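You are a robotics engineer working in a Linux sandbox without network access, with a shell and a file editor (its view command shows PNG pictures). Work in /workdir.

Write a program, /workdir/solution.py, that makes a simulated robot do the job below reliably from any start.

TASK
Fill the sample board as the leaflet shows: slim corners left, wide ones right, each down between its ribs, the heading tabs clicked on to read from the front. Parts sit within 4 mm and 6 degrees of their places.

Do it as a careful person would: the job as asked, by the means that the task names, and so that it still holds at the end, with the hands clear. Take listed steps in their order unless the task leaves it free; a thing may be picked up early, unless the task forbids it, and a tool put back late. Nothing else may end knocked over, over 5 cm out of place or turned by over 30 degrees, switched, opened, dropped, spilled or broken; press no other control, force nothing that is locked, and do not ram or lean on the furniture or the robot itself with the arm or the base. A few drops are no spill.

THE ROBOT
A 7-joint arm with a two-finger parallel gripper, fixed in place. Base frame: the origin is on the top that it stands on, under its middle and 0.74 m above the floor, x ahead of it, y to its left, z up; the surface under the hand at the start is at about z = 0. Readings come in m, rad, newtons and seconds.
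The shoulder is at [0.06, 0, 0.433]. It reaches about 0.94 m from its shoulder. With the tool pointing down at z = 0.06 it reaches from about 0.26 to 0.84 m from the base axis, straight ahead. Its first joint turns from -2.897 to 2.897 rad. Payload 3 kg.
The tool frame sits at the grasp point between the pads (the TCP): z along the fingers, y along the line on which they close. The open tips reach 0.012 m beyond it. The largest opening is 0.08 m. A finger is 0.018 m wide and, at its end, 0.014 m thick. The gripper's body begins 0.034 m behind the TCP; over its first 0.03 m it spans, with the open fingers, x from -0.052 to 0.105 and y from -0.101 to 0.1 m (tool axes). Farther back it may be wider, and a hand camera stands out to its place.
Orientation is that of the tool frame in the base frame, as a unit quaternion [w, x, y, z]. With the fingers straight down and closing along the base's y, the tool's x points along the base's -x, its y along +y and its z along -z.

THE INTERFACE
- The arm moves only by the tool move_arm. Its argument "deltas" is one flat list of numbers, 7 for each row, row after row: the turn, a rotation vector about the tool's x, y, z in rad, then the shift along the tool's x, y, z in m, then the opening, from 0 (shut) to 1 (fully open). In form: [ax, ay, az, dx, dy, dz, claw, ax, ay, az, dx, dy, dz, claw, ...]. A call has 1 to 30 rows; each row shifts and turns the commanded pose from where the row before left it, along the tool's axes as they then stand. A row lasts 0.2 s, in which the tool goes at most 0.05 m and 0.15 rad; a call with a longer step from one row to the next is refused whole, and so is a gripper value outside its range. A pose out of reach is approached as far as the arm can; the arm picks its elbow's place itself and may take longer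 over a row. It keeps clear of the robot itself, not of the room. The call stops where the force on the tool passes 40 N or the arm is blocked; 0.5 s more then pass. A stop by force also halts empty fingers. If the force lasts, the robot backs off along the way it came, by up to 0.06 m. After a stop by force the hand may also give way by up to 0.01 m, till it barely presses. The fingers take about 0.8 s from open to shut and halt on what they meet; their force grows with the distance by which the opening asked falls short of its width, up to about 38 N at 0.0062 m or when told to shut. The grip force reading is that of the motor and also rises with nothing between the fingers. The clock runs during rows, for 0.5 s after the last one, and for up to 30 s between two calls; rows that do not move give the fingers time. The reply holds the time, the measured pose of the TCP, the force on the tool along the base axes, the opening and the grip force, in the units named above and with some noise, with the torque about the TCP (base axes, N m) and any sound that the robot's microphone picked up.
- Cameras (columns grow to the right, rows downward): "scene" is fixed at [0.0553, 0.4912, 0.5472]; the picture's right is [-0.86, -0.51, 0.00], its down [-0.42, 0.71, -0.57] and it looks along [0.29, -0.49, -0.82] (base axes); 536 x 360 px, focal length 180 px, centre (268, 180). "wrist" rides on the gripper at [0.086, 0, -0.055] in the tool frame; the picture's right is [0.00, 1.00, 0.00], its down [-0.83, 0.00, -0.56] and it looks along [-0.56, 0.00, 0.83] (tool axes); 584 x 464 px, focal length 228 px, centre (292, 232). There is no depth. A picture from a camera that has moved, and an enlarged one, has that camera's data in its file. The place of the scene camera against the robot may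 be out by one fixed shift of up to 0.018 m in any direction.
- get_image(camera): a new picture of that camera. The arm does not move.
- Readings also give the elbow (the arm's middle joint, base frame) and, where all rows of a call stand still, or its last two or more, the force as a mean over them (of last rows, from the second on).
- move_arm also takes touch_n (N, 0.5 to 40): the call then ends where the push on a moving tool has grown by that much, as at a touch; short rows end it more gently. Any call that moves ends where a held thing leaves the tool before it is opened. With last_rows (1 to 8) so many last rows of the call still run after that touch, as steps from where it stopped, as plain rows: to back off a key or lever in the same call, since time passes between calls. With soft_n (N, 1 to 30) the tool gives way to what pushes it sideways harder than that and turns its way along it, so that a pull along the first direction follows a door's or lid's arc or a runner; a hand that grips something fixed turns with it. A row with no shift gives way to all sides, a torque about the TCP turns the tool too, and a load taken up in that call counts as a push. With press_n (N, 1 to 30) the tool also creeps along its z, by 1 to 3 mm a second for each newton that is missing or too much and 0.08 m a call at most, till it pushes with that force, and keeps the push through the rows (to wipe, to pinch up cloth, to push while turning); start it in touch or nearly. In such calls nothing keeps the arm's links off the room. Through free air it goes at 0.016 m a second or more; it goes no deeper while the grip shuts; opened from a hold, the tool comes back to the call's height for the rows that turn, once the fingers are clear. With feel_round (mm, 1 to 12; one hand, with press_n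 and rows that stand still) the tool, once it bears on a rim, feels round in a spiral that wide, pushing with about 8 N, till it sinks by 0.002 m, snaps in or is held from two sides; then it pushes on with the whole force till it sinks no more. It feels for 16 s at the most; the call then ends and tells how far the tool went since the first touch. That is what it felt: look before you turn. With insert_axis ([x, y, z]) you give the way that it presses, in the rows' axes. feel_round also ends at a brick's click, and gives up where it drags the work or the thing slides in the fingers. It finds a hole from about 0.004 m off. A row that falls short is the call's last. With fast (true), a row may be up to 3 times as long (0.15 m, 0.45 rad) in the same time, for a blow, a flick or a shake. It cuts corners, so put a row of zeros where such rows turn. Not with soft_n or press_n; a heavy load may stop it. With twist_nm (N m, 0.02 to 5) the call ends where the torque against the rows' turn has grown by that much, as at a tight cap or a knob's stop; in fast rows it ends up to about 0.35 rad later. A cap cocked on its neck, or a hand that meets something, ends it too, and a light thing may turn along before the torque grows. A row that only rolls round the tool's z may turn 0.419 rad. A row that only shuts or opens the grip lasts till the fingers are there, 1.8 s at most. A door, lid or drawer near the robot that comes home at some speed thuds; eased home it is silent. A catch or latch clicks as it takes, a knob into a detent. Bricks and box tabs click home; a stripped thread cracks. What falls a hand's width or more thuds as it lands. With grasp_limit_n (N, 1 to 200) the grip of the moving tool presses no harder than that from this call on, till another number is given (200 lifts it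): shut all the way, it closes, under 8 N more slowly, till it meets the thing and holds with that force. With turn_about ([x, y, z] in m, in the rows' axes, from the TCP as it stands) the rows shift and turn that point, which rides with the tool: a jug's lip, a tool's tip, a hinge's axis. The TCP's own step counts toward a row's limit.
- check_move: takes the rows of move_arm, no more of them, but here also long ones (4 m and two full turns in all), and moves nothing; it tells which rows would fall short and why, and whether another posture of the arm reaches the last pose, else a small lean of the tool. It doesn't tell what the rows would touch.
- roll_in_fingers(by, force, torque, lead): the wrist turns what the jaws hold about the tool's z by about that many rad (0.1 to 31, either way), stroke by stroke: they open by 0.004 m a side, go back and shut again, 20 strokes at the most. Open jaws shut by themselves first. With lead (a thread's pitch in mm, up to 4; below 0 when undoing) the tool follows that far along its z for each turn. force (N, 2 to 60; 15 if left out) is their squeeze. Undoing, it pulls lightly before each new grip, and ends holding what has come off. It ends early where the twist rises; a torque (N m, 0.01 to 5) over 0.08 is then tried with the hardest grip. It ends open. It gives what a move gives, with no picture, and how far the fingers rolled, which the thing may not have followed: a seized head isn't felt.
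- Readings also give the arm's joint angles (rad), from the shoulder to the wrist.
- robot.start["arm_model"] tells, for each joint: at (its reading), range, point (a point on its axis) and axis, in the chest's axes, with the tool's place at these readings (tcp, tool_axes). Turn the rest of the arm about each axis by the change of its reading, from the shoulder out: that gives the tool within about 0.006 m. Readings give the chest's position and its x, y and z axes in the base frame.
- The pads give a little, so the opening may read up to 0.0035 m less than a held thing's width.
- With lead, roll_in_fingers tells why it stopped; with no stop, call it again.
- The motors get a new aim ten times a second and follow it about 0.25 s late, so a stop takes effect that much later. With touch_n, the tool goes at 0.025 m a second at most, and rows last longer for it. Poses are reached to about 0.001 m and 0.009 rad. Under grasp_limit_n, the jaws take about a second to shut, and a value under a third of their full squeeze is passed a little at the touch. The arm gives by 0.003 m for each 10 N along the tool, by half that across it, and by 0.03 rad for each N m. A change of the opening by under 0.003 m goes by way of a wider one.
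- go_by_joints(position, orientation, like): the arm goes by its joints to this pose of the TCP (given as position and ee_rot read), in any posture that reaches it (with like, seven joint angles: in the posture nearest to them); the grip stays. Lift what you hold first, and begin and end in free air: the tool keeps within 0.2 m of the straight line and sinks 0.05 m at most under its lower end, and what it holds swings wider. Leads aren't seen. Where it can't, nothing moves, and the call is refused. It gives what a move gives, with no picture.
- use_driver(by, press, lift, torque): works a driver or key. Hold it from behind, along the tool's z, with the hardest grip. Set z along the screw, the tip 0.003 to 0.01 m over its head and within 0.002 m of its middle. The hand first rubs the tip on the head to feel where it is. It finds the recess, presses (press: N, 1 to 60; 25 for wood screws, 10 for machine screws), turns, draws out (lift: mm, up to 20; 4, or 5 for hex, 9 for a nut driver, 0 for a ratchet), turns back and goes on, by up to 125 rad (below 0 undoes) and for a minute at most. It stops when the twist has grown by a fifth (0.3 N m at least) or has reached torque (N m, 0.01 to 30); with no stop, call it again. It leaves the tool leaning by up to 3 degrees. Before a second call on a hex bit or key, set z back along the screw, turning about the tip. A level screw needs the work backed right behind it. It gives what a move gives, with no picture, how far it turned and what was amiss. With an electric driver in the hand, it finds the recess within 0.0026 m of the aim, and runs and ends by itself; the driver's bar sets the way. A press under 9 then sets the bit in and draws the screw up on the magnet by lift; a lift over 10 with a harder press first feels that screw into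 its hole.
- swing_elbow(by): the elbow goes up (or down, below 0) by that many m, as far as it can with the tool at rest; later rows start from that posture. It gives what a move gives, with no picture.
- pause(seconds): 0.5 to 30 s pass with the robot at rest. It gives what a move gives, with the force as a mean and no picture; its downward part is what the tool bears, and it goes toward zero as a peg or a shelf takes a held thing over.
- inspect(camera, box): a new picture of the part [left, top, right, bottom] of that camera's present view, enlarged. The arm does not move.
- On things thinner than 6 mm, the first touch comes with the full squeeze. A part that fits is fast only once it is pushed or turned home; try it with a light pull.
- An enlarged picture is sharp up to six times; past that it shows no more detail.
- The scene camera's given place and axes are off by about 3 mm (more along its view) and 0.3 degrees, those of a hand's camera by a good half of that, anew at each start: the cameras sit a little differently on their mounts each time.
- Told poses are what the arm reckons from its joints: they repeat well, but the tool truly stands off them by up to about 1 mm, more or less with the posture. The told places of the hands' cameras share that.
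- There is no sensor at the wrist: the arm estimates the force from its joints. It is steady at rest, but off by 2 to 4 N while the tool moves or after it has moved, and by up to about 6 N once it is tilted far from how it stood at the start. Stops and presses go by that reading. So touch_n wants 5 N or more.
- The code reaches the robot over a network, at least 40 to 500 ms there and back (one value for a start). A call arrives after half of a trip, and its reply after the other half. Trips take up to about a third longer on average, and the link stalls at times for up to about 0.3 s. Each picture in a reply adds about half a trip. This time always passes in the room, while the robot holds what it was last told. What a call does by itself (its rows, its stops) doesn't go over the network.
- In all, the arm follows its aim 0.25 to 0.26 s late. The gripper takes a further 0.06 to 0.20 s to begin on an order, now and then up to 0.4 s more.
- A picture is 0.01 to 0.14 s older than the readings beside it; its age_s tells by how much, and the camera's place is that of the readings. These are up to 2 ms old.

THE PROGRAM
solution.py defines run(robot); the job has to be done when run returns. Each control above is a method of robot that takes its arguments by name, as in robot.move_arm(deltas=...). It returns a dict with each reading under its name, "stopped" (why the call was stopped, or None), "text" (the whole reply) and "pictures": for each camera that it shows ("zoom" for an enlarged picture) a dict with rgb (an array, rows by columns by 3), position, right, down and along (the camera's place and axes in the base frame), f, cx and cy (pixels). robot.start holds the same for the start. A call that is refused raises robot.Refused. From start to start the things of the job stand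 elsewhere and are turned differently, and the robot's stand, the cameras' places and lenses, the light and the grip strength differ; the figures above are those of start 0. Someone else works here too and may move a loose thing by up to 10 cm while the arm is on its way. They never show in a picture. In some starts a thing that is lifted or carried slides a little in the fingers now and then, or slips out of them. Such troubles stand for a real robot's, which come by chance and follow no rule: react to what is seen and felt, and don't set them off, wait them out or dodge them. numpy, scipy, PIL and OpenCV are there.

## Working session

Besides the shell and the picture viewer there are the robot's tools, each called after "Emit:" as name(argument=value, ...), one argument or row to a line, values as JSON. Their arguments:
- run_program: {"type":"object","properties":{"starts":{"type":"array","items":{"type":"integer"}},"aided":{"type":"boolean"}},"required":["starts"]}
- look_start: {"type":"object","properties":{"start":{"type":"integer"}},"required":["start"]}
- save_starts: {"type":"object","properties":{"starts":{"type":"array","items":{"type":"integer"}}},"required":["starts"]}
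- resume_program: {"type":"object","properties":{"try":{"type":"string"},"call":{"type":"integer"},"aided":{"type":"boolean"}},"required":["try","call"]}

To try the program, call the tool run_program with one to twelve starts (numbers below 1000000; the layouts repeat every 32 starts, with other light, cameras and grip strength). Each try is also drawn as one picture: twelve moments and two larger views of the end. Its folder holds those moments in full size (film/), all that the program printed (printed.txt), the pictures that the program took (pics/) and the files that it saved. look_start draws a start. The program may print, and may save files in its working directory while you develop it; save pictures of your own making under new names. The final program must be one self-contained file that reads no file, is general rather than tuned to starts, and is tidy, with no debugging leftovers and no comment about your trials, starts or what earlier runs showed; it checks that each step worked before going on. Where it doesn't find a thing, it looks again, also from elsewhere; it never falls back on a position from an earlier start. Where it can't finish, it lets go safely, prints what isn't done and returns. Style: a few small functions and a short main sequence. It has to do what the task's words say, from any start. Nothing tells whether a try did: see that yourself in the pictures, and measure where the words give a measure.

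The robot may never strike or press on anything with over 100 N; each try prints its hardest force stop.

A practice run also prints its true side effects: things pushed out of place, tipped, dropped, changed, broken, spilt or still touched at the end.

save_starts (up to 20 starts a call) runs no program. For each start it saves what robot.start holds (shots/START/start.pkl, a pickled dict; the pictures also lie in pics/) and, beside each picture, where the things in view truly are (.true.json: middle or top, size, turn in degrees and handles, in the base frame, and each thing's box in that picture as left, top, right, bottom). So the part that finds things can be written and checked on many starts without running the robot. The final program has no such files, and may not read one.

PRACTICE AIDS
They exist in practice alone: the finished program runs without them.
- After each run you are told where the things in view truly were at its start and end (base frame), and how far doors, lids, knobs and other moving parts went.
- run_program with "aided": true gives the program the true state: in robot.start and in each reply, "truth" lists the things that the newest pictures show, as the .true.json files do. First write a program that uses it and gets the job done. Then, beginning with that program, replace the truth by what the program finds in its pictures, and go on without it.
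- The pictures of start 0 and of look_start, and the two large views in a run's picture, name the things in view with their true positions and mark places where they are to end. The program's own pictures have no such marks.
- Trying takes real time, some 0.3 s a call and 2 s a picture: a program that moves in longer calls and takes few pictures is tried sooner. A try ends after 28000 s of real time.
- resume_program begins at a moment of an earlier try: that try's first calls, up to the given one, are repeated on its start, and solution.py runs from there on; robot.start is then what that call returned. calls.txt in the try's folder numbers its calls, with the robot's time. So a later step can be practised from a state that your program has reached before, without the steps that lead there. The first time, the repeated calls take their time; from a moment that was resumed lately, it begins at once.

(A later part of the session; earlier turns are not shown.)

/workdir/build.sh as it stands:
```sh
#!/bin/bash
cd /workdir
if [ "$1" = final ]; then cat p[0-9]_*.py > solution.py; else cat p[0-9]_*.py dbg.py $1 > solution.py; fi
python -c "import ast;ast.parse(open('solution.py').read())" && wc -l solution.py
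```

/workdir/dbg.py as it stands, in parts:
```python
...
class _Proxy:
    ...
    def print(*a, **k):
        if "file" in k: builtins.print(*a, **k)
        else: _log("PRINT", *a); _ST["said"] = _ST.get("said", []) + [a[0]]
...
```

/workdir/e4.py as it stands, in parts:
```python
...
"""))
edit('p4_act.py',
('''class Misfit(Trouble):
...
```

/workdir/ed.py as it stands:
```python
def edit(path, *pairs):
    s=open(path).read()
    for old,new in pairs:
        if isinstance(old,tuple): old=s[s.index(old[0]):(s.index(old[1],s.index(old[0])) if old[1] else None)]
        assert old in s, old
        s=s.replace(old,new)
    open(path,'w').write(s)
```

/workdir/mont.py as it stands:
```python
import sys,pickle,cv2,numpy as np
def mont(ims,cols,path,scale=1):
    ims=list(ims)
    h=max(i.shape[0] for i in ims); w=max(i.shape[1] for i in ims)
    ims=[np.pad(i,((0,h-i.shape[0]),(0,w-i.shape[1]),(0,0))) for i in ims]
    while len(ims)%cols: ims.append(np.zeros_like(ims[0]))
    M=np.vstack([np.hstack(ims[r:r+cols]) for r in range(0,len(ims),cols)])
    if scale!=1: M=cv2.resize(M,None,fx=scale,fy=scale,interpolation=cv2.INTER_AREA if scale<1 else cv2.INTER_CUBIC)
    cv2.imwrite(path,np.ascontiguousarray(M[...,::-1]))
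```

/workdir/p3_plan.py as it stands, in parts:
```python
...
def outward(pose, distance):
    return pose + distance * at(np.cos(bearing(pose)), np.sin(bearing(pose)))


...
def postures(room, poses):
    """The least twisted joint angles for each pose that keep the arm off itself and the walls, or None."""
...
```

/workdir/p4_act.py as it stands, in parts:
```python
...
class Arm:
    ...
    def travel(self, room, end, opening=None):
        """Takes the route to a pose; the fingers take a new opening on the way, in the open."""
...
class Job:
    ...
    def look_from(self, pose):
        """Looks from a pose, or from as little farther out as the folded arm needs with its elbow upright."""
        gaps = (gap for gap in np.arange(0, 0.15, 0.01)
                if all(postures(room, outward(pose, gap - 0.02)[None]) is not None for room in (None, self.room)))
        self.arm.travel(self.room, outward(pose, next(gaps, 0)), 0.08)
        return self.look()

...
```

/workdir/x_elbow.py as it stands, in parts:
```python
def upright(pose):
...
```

Emit:
resume_program(
  try="057_start4813",
  call=1032,
  aided=true,
)

```text
start 4813: the program ran to its end; ended at 2006 s after 362 calls; force stops 1, the hardest at 40 N; side effects: none; picture: runs/061_start4813/film.png
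truly, at the start (base frame, m): sample board middle [0.303, 0.242, 0.011], turned -91.0 degrees; slim black corner sample middle [0.223, -0.014, 0.009], turned -95.0 degrees; slim white corner sample middle [0.373, 0.486, 0.009], turned -92.0 degrees; slim gold corner sample middle [0.335, -0.16, 0.009], turned -111.0 degrees; slim brown corner sample middle [0.278, 0.607, 0.009], turned -66.0 degrees; slim red corner sample middle [0.443, 0.483, 0.009], turned -87.0 degrees; medium black corner sample middle [0.228, -0.148, 0.009], turned -81.0 degrees; medium white corner sample middle [0.279, 0.483, 0.009], turned -98.0 degrees; medium gold corner sample middle [0.441, 0.607, 0.009], turned -90.0 degrees; medium brown corner sample middle [0.441, -0.016, 0.009], turned -89.0 degrees; medium red corner sample middle [0.371, -0.013, 0.009], turned -94.0 degrees; wide black corner sample middle [0.443, -0.174, 0.009], turned -88.0 degrees; wide white corner sample middle [0.369, 0.608, 0.009], turned -92.0 degrees; wide gold corner sample middle [0.509, -0.017, 0.009], turned -87.0 degrees; wide brown corner sample middle [0.533, 0.651, 0.009], turned -108.0 degrees; wide red corner sample middle [0.522, 0.497, 0.009], turned -91.0 degrees
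truly, at the end (base frame, m): sample board middle [0.328, 0.14, 0.011], turned -127.0 degrees; slim black corner sample middle [0.462, 0.173, 0.023], turned -127.0 degrees; slim white corner sample middle [0.406, 0.202, 0.027], turned -117.0 degrees; slim gold corner sample middle [0.381, 0.235, 0.023], turned -127.0 degrees; slim brown corner sample middle [0.34, 0.265, 0.023], turned -127.0 degrees; slim red corner sample middle [0.3, 0.296, 0.023], turned -127.0 degrees; medium black corner sample middle [0.396, 0.089, 0.023], turned -127.0 degrees; medium white corner sample middle [0.355, 0.119, 0.023], turned -127.0 degrees; medium gold corner sample middle [0.298, 0.136, 0.027], turned -146.0 degrees; medium brown corner sample middle [0.275, 0.181, 0.023], turned -127.0 degrees; medium red corner sample middle [0.234, 0.212, 0.026], turned -119.0 degrees; wide black corner sample middle [0.33, 0.004, 0.023], turned -127.0 degrees; wide white corner sample middle [0.289, 0.033, 0.023], turned -128.0 degrees; wide gold corner sample middle [0.249, 0.065, 0.023], turned -127.0 degrees; wide brown corner sample middle [0.208, 0.095, 0.023], turned -127.0 degrees; wide red corner sample middle [0.168, 0.125, 0.023], turned -127.0 degrees
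6 prints; last: The board is filled.
```

```bash
cd /workdir && grep -nE "CAL|FOUND|CHOOSE|PRINT|SEAT|refit|held|ALERT|stop|REFUSED" runs/061_start4813/log.txt | sed -E 's/(slim|medium|wide) [a-z]+:=; ?//g' | cut -c1-260 | head -70
```

```text
19:[24] CAL [  4.    0.9 -15.    3.2 -14.2  -1.6] (307.6 238.5 0.0 -5.3°) 0.677
36:[46] CAL [  9.5   1.2 -26.4  -1.9 -22.1  25.1] (306.8 240.7 0.0 -6.3°) 0.726
57:[72] CAL [-15.4 -13.  -11.7 -45.2  49.3  -9.2] (306.7 238.0 0.0 -5.2°) 0.704
58:[72] PRINT Trying again: the board was not found.
78:[97] CAL [  2.8  -4.6 -16.6 -15.1   0.3 -29.5] (306.5 238.6 0.0 -4.1°) 0.666
94:[118] CAL [  4.4   1.  -24.4  -0.1 -13.3  29.2] (307.0 239.6 0.0 -6.8°) 0.725
115:[144] CAL [-23.8 -17.3  -8.6 -64.8  74.9   9.3] (306.6 238.4 0.0 -5.4°) 0.597
116:[144] PRINT Trying again: the board was not found.
137:[170] CAL [  2.1  -1.9 -15.4  -8.4  -0.3  -6.4] (307.1 236.9 0.0 -5.2°) 0.683
153:[191] CAL [ 12.2   1.4 -25.5  -2.  -26.1  18. ] (307.5 240.2 0.0 -6.1°) 0.7
175:[218] CAL [-17.2 -15.5 -11.1 -55.7  59.8 -12.5] (306.9 236.4 0.0 -5.2°) 0.652
176:[218] PRINT Trying again: the board was not found.
195:[242] CAL [  5.8   1.3 -15.5   4.3 -10.6 -10.9] (307.4 237.2 0.0 -5.2°) 0.658
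212:[264] CAL [ 12.7   2.9 -26.9   1.9 -35.3  41. ] (307.6 239.8 0.0 -7.4°) 0.708
232:[289] CAL [-17.1 -10.8 -10.8 -36.8  49.1  -0.7] (307.4 237.8 0.0 -5.6°) 0.726
233:[289] PRINT Trying again: the board was not found.
253:[314] CAL [  5.3  -1.7 -16.9  -6.5  -7.4 -22.2] (306.5 238.7 0.0 -4.4°) 0.682
269:[335] CAL [ 10.    1.7 -24.6  -1.6 -17.5   2.4] (306.1 241.2 0.0 -4.7°) 0.667
290:[361] CAL [-22.3 -16.5  -8.5 -61.   70.3  10.1] (306.7 237.7 0.0 -5.6°) 0.631
291:[361] PRINT Trying again: the board was not found.
293:[362] PRINT The board is filled.
```

View /workdir/runs/061_start4813/film.png

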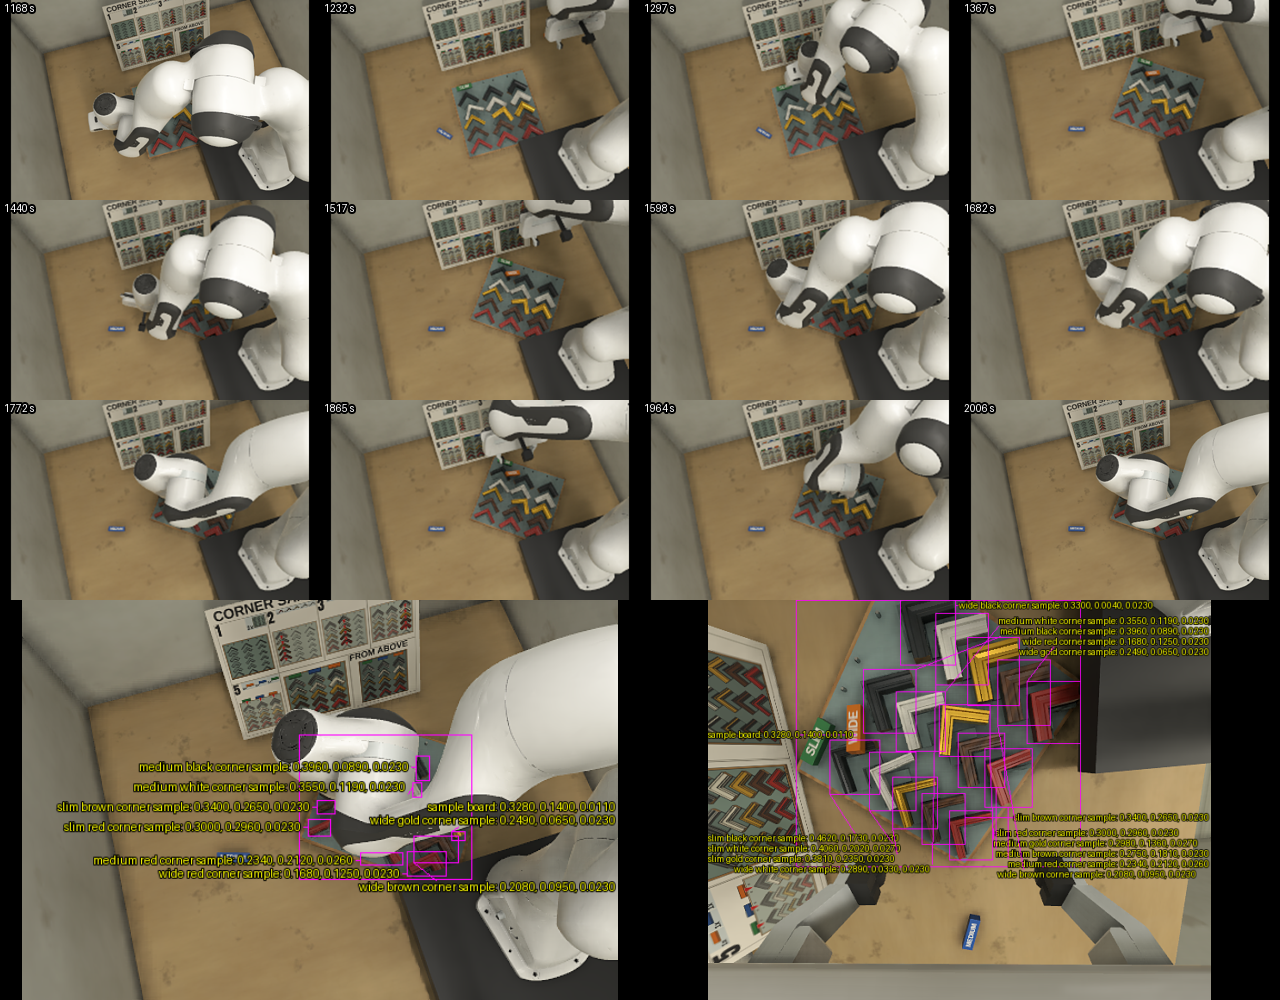

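```bash
cd /workdir && python3 - <<'E'
import glob,re,numpy as np
for f in sorted(glob.glob('runs/*/log.txt')):
    prev=None
    for l in open(f):
        m=re.match(r'\[(\d+)\] CAL .*\((\S+) (\S+) \S+ (\S+)°\) (\S+)',l)
        if m and float(m[5])<.3:
            p=np.array([float(m[i]) for i in (2,3,4)])
            if prev is not None and (np.hypot(*(p-prev)[:2])>12 or abs((p-prev)[2])>3): print(f[5:-8],m[1],(p-prev).round(0))
            prev=p
E
python3 - <<'E'
from mont import mont
from PIL import Image
import glob,numpy as np
fs=sorted(glob.glob('/workdir/runs/061_start4813/film/*'))[1:4]; print(fs)
mont([np.array(Image.open(f).convert('RGB')) for f in fs],3,'/workdir/v/a.png')
E
```

```text
017_start2 2663 [-19.  -4.   3.]
021_start29 140 [-56.  20.   0.]
024_start15 72 [-68.  11.   0.]
025_start15 92 [28. -3.  6.]
026_start15 77 [18. -3. -0.]
027_start15 77 [61. -7. -1.]
029_start6 90 [ 29. -10.  -0.]
032_start63 391 [-45. -41.   4.]
['/workdir/runs/061_start4813/film/01_1232s.png', '/workdir/runs/061_start4813/film/02_1297s.png', '/workdir/runs/061_start4813/film/03_1367s.png']
```

View /workdir/v/a.png

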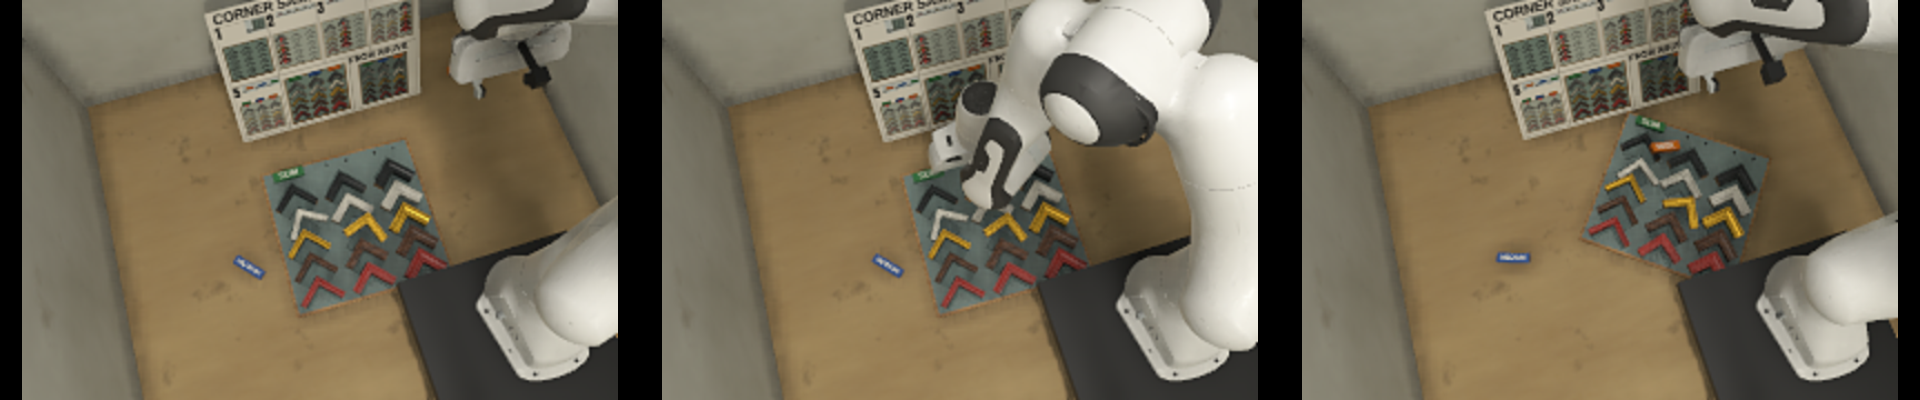

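Emit:
resume_program(
  try="057_start4813",
  call=766,
  aided=true,
)

```text
start 4813: the program ran to its end; ended at 1685 s after 353 calls; force stops 0; side effects: none; picture: runs/062_start4813/film.png
truly, at the start (base frame, m): sample board middle [0.303, 0.242, 0.011], turned -91.0 degrees; slim black corner sample middle [0.223, -0.014, 0.009], turned -95.0 degrees; slim white corner sample middle [0.373, 0.486, 0.009], turned -92.0 degrees; slim gold corner sample middle [0.335, -0.16, 0.009], turned -111.0 degrees; slim brown corner sample middle [0.278, 0.607, 0.009], turned -66.0 degrees; slim red corner sample middle [0.443, 0.483, 0.009], turned -87.0 degrees; medium black corner sample middle [0.228, -0.148, 0.009], turned -81.0 degrees; medium white corner sample middle [0.279, 0.483, 0.009], turned -98.0 degrees; medium gold corner sample middle [0.441, 0.607, 0.009], turned -90.0 degrees; medium brown corner sample middle [0.441, -0.016, 0.009], turned -89.0 degrees; medium red corner sample middle [0.371, -0.013, 0.009], turned -94.0 degrees; wide black corner sample middle [0.443, -0.174, 0.009], turned -88.0 degrees; wide white corner sample middle [0.369, 0.608, 0.009], turned -92.0 degrees; wide gold corner sample middle [0.509, -0.017, 0.009], turned -87.0 degrees; wide brown corner sample middle [0.533, 0.651, 0.009], turned -108.0 degrees; wide red corner sample middle [0.522, 0.497, 0.009], turned -91.0 degrees
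truly, at the end (base frame, m): sample board middle [0.302, 0.245, 0.011], turned -91.0 degrees; slim black corner sample middle [0.391, 0.35, 0.023], turned -91.0 degrees; slim white corner sample middle [0.341, 0.352, 0.023], turned -91.0 degrees; slim gold corner sample middle [0.289, 0.354, 0.023], turned -91.0 degrees; slim brown corner sample middle [0.238, 0.354, 0.023], turned -91.0 degrees; slim red corner sample middle [0.187, 0.356, 0.023], turned -91.0 degrees; medium black corner sample middle [0.387, 0.243, 0.023], turned -92.0 degrees; medium white corner sample middle [0.337, 0.244, 0.023], turned -90.0 degrees; medium gold corner sample middle [0.285, 0.245, 0.023], turned -91.0 degrees; medium brown corner sample middle [0.235, 0.246, 0.023], turned -91.0 degrees; medium red corner sample middle [0.183, 0.248, 0.023], turned -92.0 degrees; wide black corner sample middle [0.383, 0.134, 0.023], turned -91.0 degrees; wide white corner sample middle [0.332, 0.136, 0.023], turned -91.0 degrees; wide gold corner sample middle [0.281, 0.136, 0.023], turned -91.0 degrees; wide brown corner sample middle [0.23, 0.138, 0.023], turned -91.0 degrees; wide red corner sample middle [0.179, 0.139, 0.023], turned -92.0 degrees
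2 prints; last: The board is filled.
```

```bash
cd /workdir && grep -nE "FOUND|CHOOSE|PRINT|SEAT|refit|held|ALERT|stop|REFUSED" runs/062_start4813/log.txt | sed -E 's/(slim|medium|wide) [a-z]+:=; ?//g; s/^[0-9]+://' | cut -c1-220 | head -60
```

```text
[42] FOUND slim white:(361.0 352.8 20.8 151.0°); medium gold:(311.5 213.6 19.3 110.0°); medium tab:(617.0 557.1 0.0 -3.0°); wide tab:None
[42] CHOOSE slim white corner up at (361.0 352.8 20.8 151.0°) grasp (26.0 6.0 15.0 -180.0°) w 0.012 to (200.0 500.0 0.0 133.6°)
[45] ALERT heard: thud
[50] refit slim white corner pic 11 score 0.74 moved (-1.2 0.5 0.0 -0.3°) err (-0.7 -0.7 2.8 -1.3° -5° 0°) true-goal (-7.4 3.6 4.0 18.4° 5° 0°)
[58]   move_arm 1 {'touch_n': 8} [177.5, 514.8, 16.6] w11.0 F [1.0, -0.0, 2.0] q4 2.12 side 33 t1262 stopped in row 1: the force on the tool changed by as much as was asked 
[61] refit slim white corner pic 12 score 0.87 moved (1.8 -1.2 0.0 -0.6°) err (2.2 -1.3 0.0 -0.0°) true-goal None
[61] CHOOSE slim white corner up at (201.8 498.7 0.0 133.0°) grasp (33.0 6.0 18.0 -90.0°) w 0.066 to goal
[67] refit slim white corner pic 13 score 0.98 moved (-1.0 0.5 0.0 0.0°) err (1.2 -0.8 0.0 -0.0°) true-goal None
[74] held  slim white corner pic 14 score 0.91 moved (0.5 0.0 0.0 0.0°) err (0.3 -0.7 0.6 -0.7°) true-goal (-0.2 1.1 27.0 0.4°)
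[76]   move_arm 9 {'touch_n': 8} [341.2, 370.2, 32.3] w65.1 F [-1.0, 1.0, 1.0] q4 2.36 side -2 t1287 stopped in row 9: the force on the tool changed by as much as was asked 
[76] SEAT slim white corner True (0.5 -0.0 0.3 0.1°) False
[79] refit slim white corner pic 15 score 0.93 moved (1.8 -0.5 0.0 -0.6°) err (0.9 -1.6 0.0 -1.0°) true-goal (0.8 1.1 0.0 0.4°)
[79] CHOOSE medium gold corner up at (311.5 213.6 19.3 110.0°) grasp (31.0 8.5 15.0 -180.0°) w 0.017 to (350.0 0.0 0.0 133.6°)
[86] refit medium gold corner pic 16 score 0.75 moved (0.0 -0.3 0.0 -0.9°) err (0.9 -0.2 1.3 -0.9° -5° 0°) true-goal (-3.8 -30.2 4.0 -23.6° 5° 0°)
[99] refit medium gold corner pic 17 score 0.88 moved (0.8 1.0 0.0 0.3°) err (0.4 1.0 0.0 0.9°) true-goal None
[99] CHOOSE medium gold corner up at (350.8 1.0 0.0 133.9°) grasp (33.0 8.5 18.0 -90.0°) w 0.066 to (314.4 243.8 28.0 133.6°)
[107] refit medium gold corner pic 18 score 0.96 moved (-0.3 -1.5 0.0 -0.9°) err (0.2 -0.5 0.0 -0.0°) true-goal None
[116] held  medium gold corner pic 19 score 0.88 moved (1.2 0.0 0.0 0.0°) err (0.4 -0.1 -0.2 -0.6°) true-goal (-0.0 0.7 39.0 0.4°)
[121] refit medium gold corner pic 20 score 0.96 moved (1.3 -0.8 0.0 -1.1°) err (1.3 -1.0 0.0 -0.6°) true-goal (-0.0 0.2 0.0 -0.6°)
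[121] CHOOSE stroke medium gold corner at (315.6 243.0 14.0 132.4°) (296.5 243.9 45.1 -2.6° 17° 0°) (295.2 244.2 45.1 -1.4° 17° 0°) 0.0
[129] SEAT medium gold corner True (0.6 -0.3 0.1 0.1°) False
[130] CHOOSE medium tab up at (617.0 557.1 0.0 -3.0°) grasp (-25.8 2.1 17.8 151.4° 46° 0°) w 0.02 to (100.0 350.0 0.0 -91.4°)
[139] refit medium tab pic 21 score 0.00 moved (-15.0 -15.0 0.0 -11.5°) err None true-goal None
[139] PRINT Trying again: the medium tab is not where it was.
[188] FOUND medium tab:(451.6 -56.4 0.0 -3.2°); wide tab:(580.1 -114.2 0.0 -102.7°)
[188] CHOOSE medium tab up at (451.6 -56.4 0.0 -3.2°) grasp (0.0 0.0 15.0 90.0°) w 0.068 to goal
[194] refit medium tab pic 32 score 0.98 moved (-1.7 1.0 0.0 -0.6°) err (-0.2 -0.4 0.0 -179.8° -180° 0°) true-goal None
[194] CHOOSE medium tab over at (449.8 -55.4 0.0 -3.8°) grasp (0.0 0.0 15.0 90.0°) w 0.068 to (200.0 475.0 0.0 -46.3°)
[204] refit medium tab pic 33 score 0.99 moved (0.0 0.0 0.0 0.3°) err (-0.2 -0.4 0.0 -179.5° -180° 0°) true-goal None
[218] refit medium tab pic 34 score 0.98 moved (1.5 0.5 0.0 -0.9°) err (1.5 -0.5 0.0 179.8° -180° 0°) true-goal None
[218] CHOOSE medium tab over at (201.5 475.5 0.0 -47.2°) grasp (0.0 -3.0 18.0 90.0° -23° 0°) w 0.068 to (201.5 475.5 0.0 -47.2°)
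[226] refit medium tab pic 35 score 0.97 moved (0.0 0.2 0.0 0.0°) err (1.5 -0.3 0.0 179.8° -180° 0°) true-goal None
[239] refit medium tab pic 36 score 0.55 moved (4.8 1.5 0.0 0.0°) err (1.3 -3.0 -3.0 179.8° -90° 0°) true-goal None
[239] CHOOSE medium tab over at (206.3 477.0 0.0 -47.2°) grasp (0.0 -3.0 18.0 90.0° -23° 0°) w 0.068 to (206.3 477.0 0.0 -47.2°)
[248] refit medium tab pic 37 score 0.60 moved (1.5 6.7 0.0 0.0°) err (2.8 3.7 -3.0 179.8° -90° 0°) true-goal None
[261] refit medium tab pic 38 score 0.98 moved (9.5 9.7 0.0 -4.3°) err (0.8 0.7 0.0 -179.5°) true-goal None
[261] CHOOSE medium tab up at (215.8 486.7 0.0 128.5°) grasp (0.0 0.0 15.0 90.0°) w 0.068 to goal
[269] refit medium tab pic 39 score 0.98 moved (0.0 -3.0 0.0 -0.3°) err (0.8 -2.3 0.0 0.2°) true-goal None
[279] held  medium tab pic 40 score 0.99 moved (0.0 0.0 0.0 0.0°) err (1.1 0.1 0.9 -0.1°) true-goal (-0.6 0.0 27.0 0.3°)
[281]   move_arm 8 {'touch_n': 8} [443.1, 240.7, 36.6] w67.4 F [-1.0, -0.0, 3.0] q4 2.40 side 1 t1591 stopped in row 5: the force on the tool changed by as much as was asked 
[283] SEAT medium tab True (-0.9 -0.2 0.1 0.2°) True
[287] refit medium tab pic 41 score 0.96 moved (-0.5 0.0 0.0 0.6°) err (1.1 -0.0 -0.0 0.3°) true-goal (-1.6 0.0 0.0 0.3°)
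[287] CHOOSE wide tab up at (580.1 -114.2 0.0 -102.7°) grasp (0.0 0.0 15.0 90.0°) w 0.068 to goal
[294] refit wide tab pic 42 score 0.92 moved (1.2 2.3 0.0 0.3°) err (0.3 0.0 0.0 -0.5°) true-goal None
[303] held  wide tab pic 43 score 0.98 moved (0.0 0.0 0.0 0.0°) err (0.3 -0.2 1.4 -0.6°) true-goal (-0.2 0.0 27.0 0.3°)
[305]   move_arm 8 {'touch_n': 8} [439.3, 133.1, 29.5] w67.4 F [0.0, 2.0, 0.0] q4 2.54 side -1 t1624 stopped in row 8: the force on the tool changed by as much as was asked heard: snap
[305] SEAT wide tab True (-0.9 0.1 0.5 0.2°) True
[308] refit wide tab pic 44 score 0.99 moved (0.7 0.3 0.0 0.6°) err (1.9 -0.8 -0.0 0.3°) true-goal (-1.2 1.0 0.0 0.3°)
[353] FOUND wide tab:=
[353] PRINT The board is filled.
```

Emit:
resume_program(
  try="057_start4813",
  call=437,
  aided=true,
)

```text
start 4813: the program ran to its end; ended at 1527 s after 561 calls; force stops 0; side effects: none; picture: runs/063_start4813/film.png
truly, at the start (base frame, m): sample board middle [0.303, 0.242, 0.011], turned -91.0 degrees; slim black corner sample middle [0.223, -0.014, 0.009], turned -95.0 degrees; slim white corner sample middle [0.373, 0.486, 0.009], turned -92.0 degrees; slim gold corner sample middle [0.335, -0.16, 0.009], turned -111.0 degrees; slim brown corner sample middle [0.278, 0.607, 0.009], turned -66.0 degrees; slim red corner sample middle [0.443, 0.483, 0.009], turned -87.0 degrees; medium black corner sample middle [0.228, -0.148, 0.009], turned -81.0 degrees; medium white corner sample middle [0.279, 0.483, 0.009], turned -98.0 degrees; medium gold corner sample middle [0.441, 0.607, 0.009], turned -90.0 degrees; medium brown corner sample middle [0.441, -0.016, 0.009], turned -89.0 degrees; medium red corner sample middle [0.371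, -0.013, 0.009], turned -94.0 degrees; wide black corner sample middle [0.443, -0.174, 0.009], turned -88.0 degrees; wide white corner sample middle [0.369, 0.608, 0.009], turned -92.0 degrees; wide gold corner sample middle [0.509, -0.017, 0.009], turned -87.0 degrees; wide brown corner sample middle [0.533, 0.651, 0.009], turned -108.0 degrees; wide red corner sample middle [0.522, 0.497, 0.009], turned -91.0 degrees
truly, at the end (base frame, m): sample board middle [0.302, 0.244, 0.011], turned -91.0 degrees; slim black corner sample middle [0.39, 0.351, 0.023], turned -91.0 degrees; slim white corner sample middle [0.339, 0.352, 0.023], turned -91.0 degrees; slim gold corner sample middle [0.287, 0.353, 0.023], turned -91.0 degrees; slim brown corner sample middle [0.237, 0.353, 0.023], turned -91.0 degrees; slim red corner sample middle [0.186, 0.355, 0.023], turned -91.0 degrees; medium black corner sample middle [0.386, 0.243, 0.023], turned -91.0 degrees; medium white corner sample middle [0.336, 0.244, 0.023], turned -91.0 degrees; medium gold corner sample middle [0.284, 0.244, 0.023], turned -91.0 degrees; medium brown corner sample middle [0.234, 0.245, 0.023], turned -91.0 degrees; medium red corner sample middle [0.183, 0.247, 0.023], turned -91.0 degrees; wide black corner sample middle [0.383, 0.135, 0.023], turned -91.0 degrees; wide white corner sample middle [0.332, 0.135, 0.023], turned -91.0 degrees; wide gold corner sample middle [0.282, 0.137, 0.023], turned -91.0 degrees; wide brown corner sample middle [0.231, 0.138, 0.023], turned -91.0 degrees; wide red corner sample middle [0.179, 0.138, 0.023], turned -91.0 degrees
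2 prints; last: The board is filled.
```

```bash
cd /workdir && grep -nE "FOUND|CHOOSE|PRINT|SEAT|ALERT|REFUSED" runs/063_start4813/log.txt | sed -E 's/(slim|medium|wide) [a-z]+:=; ?//g; s/^[0-9]+://' | cut -c1-170 | head -24; python3 fin2.py 57 4827 4822 4807 4824
```

```text
[41] FOUND slim white:(360.0 353.8 20.5 151.8°); medium gold:(304.7 235.3 19.5 135.8°); medium white:(352.9 446.9 0.5 -170.4° 0° 21°); medium black:(258.0 -143.4 0.0 143.
[41] CHOOSE slim white corner up at (360.0 353.8 20.5 151.8°) grasp (6.0 33.0 18.0 -180.0°) w 0.066 to (200.0 500.0 0.0 134.0°)
[61] CHOOSE slim white corner up at (201.5 499.2 0.0 135.5°) grasp (33.0 6.0 18.0 -90.0°) w 0.066 to goal
[76] SEAT slim white corner True (0.6 0.8 -0.1 -0.4°) False
[79] CHOOSE medium gold corner up at (304.7 235.3 19.5 135.8°) grasp (33.0 8.5 18.0 -90.0°) w 0.066 to (100.0 300.0 0.0 134.0°)
[97] CHOOSE medium gold corner up at (100.5 300.0 0.0 134.0°) grasp (33.0 8.5 18.0 -90.0°) w 0.066 to goal
[111] SEAT medium gold corner True (0.0 -0.4 0.0 -0.1°) False
[114] CHOOSE medium white corner up at (352.9 446.9 0.5 -170.4° 0° 21°) grasp (33.0 8.5 18.0 -90.0°) w 0.066 to (200.0 500.0 0.0 134.0°)
[132] CHOOSE medium white corner up at (201.2 500.5 0.0 134.3°) grasp (33.0 8.5 18.0 -90.0°) w 0.066 to goal
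[147] SEAT medium white corner True (0.4 0.4 0.3 0.0°) False
[150] CHOOSE medium black corner up at (258.0 -143.4 0.0 143.8°) grasp (53.9 8.5 17.9 -180.0° 32° 0°) w 0.017 to (325.0 -100.0 0.0 134.0°)
[173] CHOOSE medium black corner up at (325.5 -99.8 0.0 134.0°) NO WAY
[173] CHOOSE stroke medium black corner at (325.5 -99.8 0.0 134.0°) NO WAY
[173] CHOOSE stroke medium black corner at (325.5 -99.8 0.0 134.0°) NO WAY
[173] CHOOSE stroke medium black corner at (325.5 -99.8 0.0 134.0°) NO WAY
[173] CHOOSE stroke medium black corner at (325.5 -99.8 0.0 134.0°) NO WAY
[173] CHOOSE stroke medium black corner at (325.5 -99.8 0.0 134.0°) NO WAY
[173] CHOOSE stroke medium black corner at (325.5 -99.8 0.0 134.0°) NO WAY
[173] CHOOSE stroke medium black corner at (325.5 -99.8 0.0 134.0°) NO WAY
[173] CHOOSE stroke medium black corner at (325.5 -99.8 0.0 134.0°) NO WAY
[173] CHOOSE stroke medium black corner at (325.5 -99.8 0.0 134.0°) NO WAY
[173] CHOOSE stroke medium black corner at (325.5 -99.8 0.0 134.0°) NO WAY
[173] CHOOSE medium black corner up at (325.5 -99.8 0.0 134.0°) grasp (8.5 33.0 18.0 -180.0°) w 0.066 to goal
[197] SEAT medium black corner True (0.3 -0.3 0.3 0.3°) False
4827 leaflet 3 mm, board 1 mm, tabs 0.2mm/0.3° 0.4mm/-0.3° 2.0mm/1.7° | The board is filled. 
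4822 leaflet 1 mm, board 1 mm, tabs 1.3mm/0.0° 0.9mm/0.3° 1.8mm/-0.3° | The board is filled. 
4807 leaflet 2 mm, board 1 mm, tabs 0.8mm/-0.6° 0.8mm/-0.3° 2.3mm/-0.3° | the medium brown corner is not where it was. The board is filled. 
4824 leaflet 3 mm, board 1 mm, tabs 0.9mm/-0.6° 1.4mm/-1.1° 2.1mm/0.3° | The board is filled. 
```

```bash
cd /workdir && python3 - <<'E'
from ed import edit
edit('p4_act.py',
('''        """Looks from a pose, or from as little farther out as the folded arm needs with its elbow upright."""
        gaps = (gap for gap in np.arange(0, 0.15, 0.01)
                if all(postures(room, outward(pose, gap - 0.02)[None]) is not None for room in (None, self.room)))
        self.arm.travel(self.room, outward(pose, next(gaps, 0)), 0.08)
''','''        """Looks from a pose, or from as little farther out or in as the arm needs with its elbow upright."""
        spots = (outward(pose, gap) for gap in sorted(np.arange(-0.1, 0.15, 0.01), key=abs))
        easy = (spot for spot in spots if all(postures(room, np.array([spot, outward(spot, -0.02)])) is not None
                                              for room in (None, self.room)))
        self.arm.travel(self.room, next(easy, pose), 0.08)
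'''))
E
cat t79.py
```

```text
from off import *
rng=np.random.default_rng(int(sys.argv[1]))
class A(Arm):
    def __init__(s,pose,true): s.pose,s.hand,s.opening,s.true,s.log=pose,frame(pose),.08,true,[]
    def hop(s,room,pose):
        q=postures(room,pose[None])
        if q is None: s.log.append((999,-999)); print('  INFEASIBLE',room is not None,mm(pose))
        else:
            j,b=solve_arm(pose[None]); k=np.abs(j[0,:,6]-q[0,6]).argmin(); B=b[0,k]; a=bearing(pose); y=local(s.true.axes,B)[:,1]
            s.log.append((abs((B[:2].mean(0)-SHOULDER)@[-np.sin(a),np.cos(a),0])*1e3,min(y.min()-s.true.right,s.true.left-y.max())*1e3))
        s.pose,s.hand=pose,frame(pose)
class J(Job):
    def __init__(s): pass
    def look(s): s.gaps.append(s.arm.pose); return None
for l in range(int(sys.argv[1]),32,2):
    room,P=pickle.load(open(f'/tmp/lay/{l}.pkl','rb')); out=[]
    for known in (None,room):
        L=[]; G=0
        for t in range(6):
            j=J(); j.room=known; j.gaps=[]; j.arm=A(at(.4611,.066,.3321)+at(*rng.uniform(-.05,.05,3)),room); b=room.board+at(*rng.uniform(-.008,.008,2),0,rng.uniform(-.02,.02))
            sh=at((0,0,0,0,.03,-.03)[t]*(known is not None))
            V=[at(.38,(0.05,.18,-.08)[t%3],.34,pitch=.45)]+[compose(b,p) for p in BOARD_VIEWS]+[compose(b,sh+p) for p in TABLE_VIEWS]
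            for v in V: j.look_from(v)
            L+=j.arm.log; G=np.maximum(G,[np.linalg.norm((a-v)[:2])*1e3 for a,v in zip(j.gaps,V)])
        L=np.array(L); out.append('side %.0f wall %.0f gaps %s'%(L[:,0].max(),L[:,1].min(),{i:int(round(g)) for i,g in enumerate(G) if g>1}))
    print(l,*out,sep=' | ',flush=True)
```

```bash
cd /workdir && (OMP_NUM_THREADS=1 python3 t79.py 0 > /tmp/a0 & OMP_NUM_THREADS=1 python3 t79.py 1 > /tmp/a1; wait); cat /tmp/a0 /tmp/a1 | cut -c1-140
```

```text
0 | side 34 wall 203 gaps {3: 1} | side 34 wall 204 gaps {}
2 | side 40 wall 157 gaps {} | side 41 wall 162 gaps {}
4 | side 35 wall 202 gaps {} | side 110 wall 199 gaps {9: 20}
6 | side 26 wall 212 gaps {1: 3} | side 23 wall 213 gaps {1: 2}
8 | side 40 wall 155 gaps {} | side 42 wall 159 gaps {}
10 | side 35 wall 157 gaps {5: 3, 9: 20} | side 117 wall 148 gaps {5: 2, 9: 40}
12 | side 18 wall 187 gaps {1: 3, 5: 30} | side 18 wall 186 gaps {5: 30}
14 | side 23 wall 176 gaps {5: 30, 6: 3} | side 23 wall 183 gaps {3: 2, 5: 30}
16 | side 36 wall 201 gaps {} | side 207 wall 93 gaps {}
18 | side 24 wall 209 gaps {2: 1} | side 25 wall 208 gaps {9: 3}
20 | side 26 wall 207 gaps {5: 10} | side 24 wall 212 gaps {1: 3, 4: 2, 5: 10}
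22 | side 40 wall 155 gaps {9: 50} | side 121 wall 160 gaps {9: 80}
24 | side 37 wall 154 gaps {9: 20} | side 163 wall 156 gaps {9: 50}
26 | side 34 wall 205 gaps {} | side 34 wall 205 gaps {}
28 | side 19 wall 185 gaps {1: 2, 5: 40} | side 21 wall 189 gaps {1: 1, 3: 3, 5: 40}
30 | side 32 wall 200 gaps {2: 3, 9: 20} | side 123 wall 198 gaps {8: 1, 9: 50}
1 | side 28 wall 199 gaps {2: 2, 9: 10} | side 113 wall 199 gaps {7: 2, 9: 30}
3 | side 23 wall 215 gaps {9: 1} | side 23 wall 215 gaps {}
5 | side 20 wall 186 gaps {5: 30} | side 22 wall 191 gaps {5: 30}
7 | side 43 wall 104 gaps {} | side 44 wall 109 gaps {7: 10}
9 | side 32 wall 206 gaps {5: 2, 9: 10} | side 113 wall 206 gaps {5: 4, 9: 30}
11 | side 28 wall 216 gaps {1: 1} | side 27 wall 205 gaps {1: 3}
13 | side 35 wall 204 gaps {5: 2, 9: 10} | side 114 wall 203 gaps {9: 40}
15 | side 37 wall 198 gaps {} | side 37 wall 197 gaps {}
17 | side 32 wall 200 gaps {9: 10} | side 111 wall 193 gaps {9: 30}
19 | side 33 wall 204 gaps {5: 2} | side 35 wall 203 gaps {9: 10}
21 | side 40 wall 159 gaps {9: 30} | side 117 wall 164 gaps {8: 2, 9: 60}
23 | side 33 wall 202 gaps {9: 10} | side 111 wall 202 gaps {7: 1, 9: 30}
25 | side 28 wall 214 gaps {2: 1} | side 28 wall 219 gaps {}
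27 | side 38 wall 155 gaps {5: 2, 9: 50} | side 121 wall 156 gaps {5: 4, 9: 70}
29 | side 25 wall 216 gaps {1: 2, 5: 10} | side 26 wall 209 gaps {4: 3, 5: 10}
31 | side 16 wall 193 gaps {2: 2, 5: 10} | side 18 wall 193 gaps {2: 3, 5: 10}
```

```bash
cd /workdir && sed -e 's/^            s.log.append((abs/            if abs((B[:2].mean(0)-SHOULDER)@[-np.sin(a),np.cos(a),0])>.1: print("   ",mm(pose),q.round(2),postures(None,pose[None]))\n&/' -e 's/for l in range(int(sys.argv\[1\]),32,2)/for l in (16,24,27)/' t79.py > t84.py && python3 t84.py 0 | cut -c1-200
```

```text
16 | side 37 wall 204 gaps {} | side 36 wall 201 gaps {}
    (329 224 110 -47° 14° 0°) [[-0.09  0.44  0.6   2.79 -0.    0.06  1.29]] [[0.50016603 0.35233193 0.24165844 2.69986483 1.01016204 0.19780814 0.54      ]]
    (303 202 110 -47° 14° 0°) [[-0.18  0.43  0.59  2.87 -0.27 -0.    1.46]] [[0.64434195 0.31742759 0.1357829  2.75377251 1.25502133 0.21867605 0.34      ]]
    (329 224 110 -47° 14° 0°) [[-0.09  0.44  0.6   2.79 -0.    0.06  1.29]] [[0.50016603 0.35233193 0.24165844 2.69986483 1.01016204 0.19780814 0.54      ]]
    (328 225 110 -47° 14° 0°) [[-0.08  0.44  0.6   2.79 -0.    0.06  1.29]] [[0.50374892 0.35235514 0.2415457  2.69978271 1.01159983 0.19767858 0.54      ]]
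    (304 204 110 -47° 14° 0°) [[-0.17  0.43  0.6   2.87 -0.23  0.    1.44]] [[0.58190524 0.32124052 0.19489823 2.75414755 1.22085027 0.20114728 0.365     ]]
    (328 225 110 -47° 14° 0°) [[-0.08  0.44  0.6   2.79 -0.    0.06  1.29]] [[0.50374892 0.35235514 0.2415457  2.69978271 1.01159983 0.19767858 0.54      ]]
    (313 195 110 -46° 14° 0°) [[-0.2   0.42  0.6   2.87 -0.19  0.02  1.36]] [[0.54422653 0.32030208 0.18847426 2.75547901 1.17048459 0.20735248 0.365     ]]
    (309 201 110 -45° 14° 0°) [[-0.18  0.42  0.6   2.86 -0.21  0.02  1.39]] [[0.5778512  0.32064608 0.1763358  2.7526764  1.18026151 0.21061579 0.365     ]]
    (312 204 110 -45° 14° 0°) [[-0.17  0.42  0.6   2.85 -0.17  0.03  1.36]] [[0.56236658 0.32485752 0.19186844 2.74622834 1.15156423 0.20708926 0.39      ]]
    (313 204 110 -46° 14° 0°) [[-0.17  0.43  0.6   2.85 -0.18  0.02  1.39]] [[0.58147718 0.32552838 0.17325285 2.74155484 1.17252668 0.21159092 0.39      ]]
24 | side 37 wall 154 gaps {9: 10} | side 118 wall 158 gaps {9: 50}
    (322 232 110 -47° 14° 0°) [[-0.07  0.44  0.6   2.79 -0.05  0.04  1.36]] [[0.5425932  0.3531212  0.23795914 2.69711014 1.05620815 0.19369726 0.54      ]]
    (292 206 110 -47° 14° 0°) [[-0.15  0.42  0.57  2.89 -0.33 -0.03  1.54]] [[0.6660995  0.31366983 0.15341278 2.76404781 1.32512336 0.20868836 0.315     ]]
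    (322 232 110 -47° 14° 0°) [[-0.07  0.44  0.6   2.79 -0.05  0.04  1.36]] [[0.5425932  0.3531212  0.23795914 2.69711014 1.05620815 0.19369726 0.54      ]]
    (326 227 110 -46° 14° 0°) [[-0.07  0.44  0.6   2.79  0.01  0.06  1.29]] [[0.51518266 0.35245408 0.24106848 2.69943362 1.01766324 0.19713302 0.54      ]]
    (291 197 110 -46° 14° 0°) [[-0.18  0.42  0.57  2.9  -0.34 -0.02  1.51]] [[0.62782545 0.30899416 0.17206911 2.77726608 1.31479136 0.2045641  0.29      ]]
    (326 227 110 -46° 14° 0°) [[-0.07  0.44  0.6   2.79  0.01  0.06  1.29]] [[0.51518266 0.35245408 0.24106848 2.69943362 1.01766324 0.19713302 0.54      ]]
    (328 225 110 -46° 14° 0°) [[-0.08  0.43  0.6   2.79  0.02  0.06  1.26]] [[0.50214239 0.35211568 0.24272354 2.70063372 0.9964784  0.19904502 0.54      ]]
    (292 195 110 -46° 14° 0°) [[-0.19  0.42  0.57  2.91 -0.33 -0.02  1.49]] [[0.71823999 0.30493373 0.07988219 2.77664494 1.33360356 0.23261218 0.265     ]]
    (328 225 110 -46° 14° 0°) [[-0.08  0.43  0.6   2.79  0.02  0.06  1.26]] [[0.50214239 0.35211568 0.24272354 2.70063372 0.9964784  0.19904502 0.54      ]]
    (318 236 110 -47° 14° 0°) [[-0.06  0.44  0.6   2.79 -0.07  0.04  1.39]] [[0.56113162 0.35341763 0.23662203 2.69609085 1.07224162 0.19228493 0.54      ]]
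    (284 205 110 -47° 14° 0°) [[-0.14  0.42  0.55  2.91 -0.39 -0.04  1.59]] [[0.6632455  0.3102297  0.17483603 2.77445818 1.36579961 0.20032718 0.29      ]]
    (318 236 110 -47° 14° 0°) [[-0.06  0.44  0.6   2.79 -0.07  0.04  1.39]] [[0.56113162 0.35341763 0.23662203 2.69609085 1.07224162 0.19228493 0.54      ]]
    (320 235 110 -46° 14° 0°) [[-0.06  0.44  0.6   2.79 -0.04  0.05  1.34]] [[0.54878946 0.35284392 0.23923165 2.69807019 1.04064084 0.19507809 0.54      ]]
    (284 203 110 -46° 14° 0°) [[-0.15  0.42  0.56  2.91 -0.35 -0.04  1.54]] [[0.76155197 0.30522693 0.07722466 2.77569826 1.37547172 0.23077841 0.265     ]]
    (320 235 110 -46° 14° 0°) [[-0.06  0.44  0.6   2.79 -0.04  0.05  1.34]] [[0.54878946 0.35284392 0.23923165 2.69807019 1.04064084 0.19507809 0.54      ]]
    (328 225 110 -47° 14° 0°) [[-0.08  0.44  0.6   2.79  0.    0.06  1.29]] [[0.50570067 0.35238987 0.24137762 2.69966003 1.01373964 0.19748589 0.54      ]]
    (293 196 110 -47° 14° 0°) [[-0.18  0.42  0.58  2.91 -0.31 -0.02  1.49]] [[0.62581911 0.3088642  0.16546813 2.77665479 1.31185304 0.20681989 0.29      ]]
    (328 225 110 -47° 14° 0°) [[-0.08  0.44  0.6   2.79  0.    0.06  1.29]] [[0.50570067 0.35238987 0.24137762 2.69966003 1.01373964 0.19748589 0.54      ]]
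27 | side 35 wall 155 gaps {5: 3, 9: 50} | side 121 wall 149 gaps {5: 3, 9: 70}
```

```bash
cd /workdir && ./build.sh final && awk 'length>120' solution.py; cp solution.py old/final_5.py; md5sum solution.py; for i in 1_model 2_see 3_plan 4_act; do cp p$i.py old/p${i}_m.py; done
```

```text
1330 solution.py
8ffc7b2d673ebbd7881e676b8a53e9c9  solution.py
```

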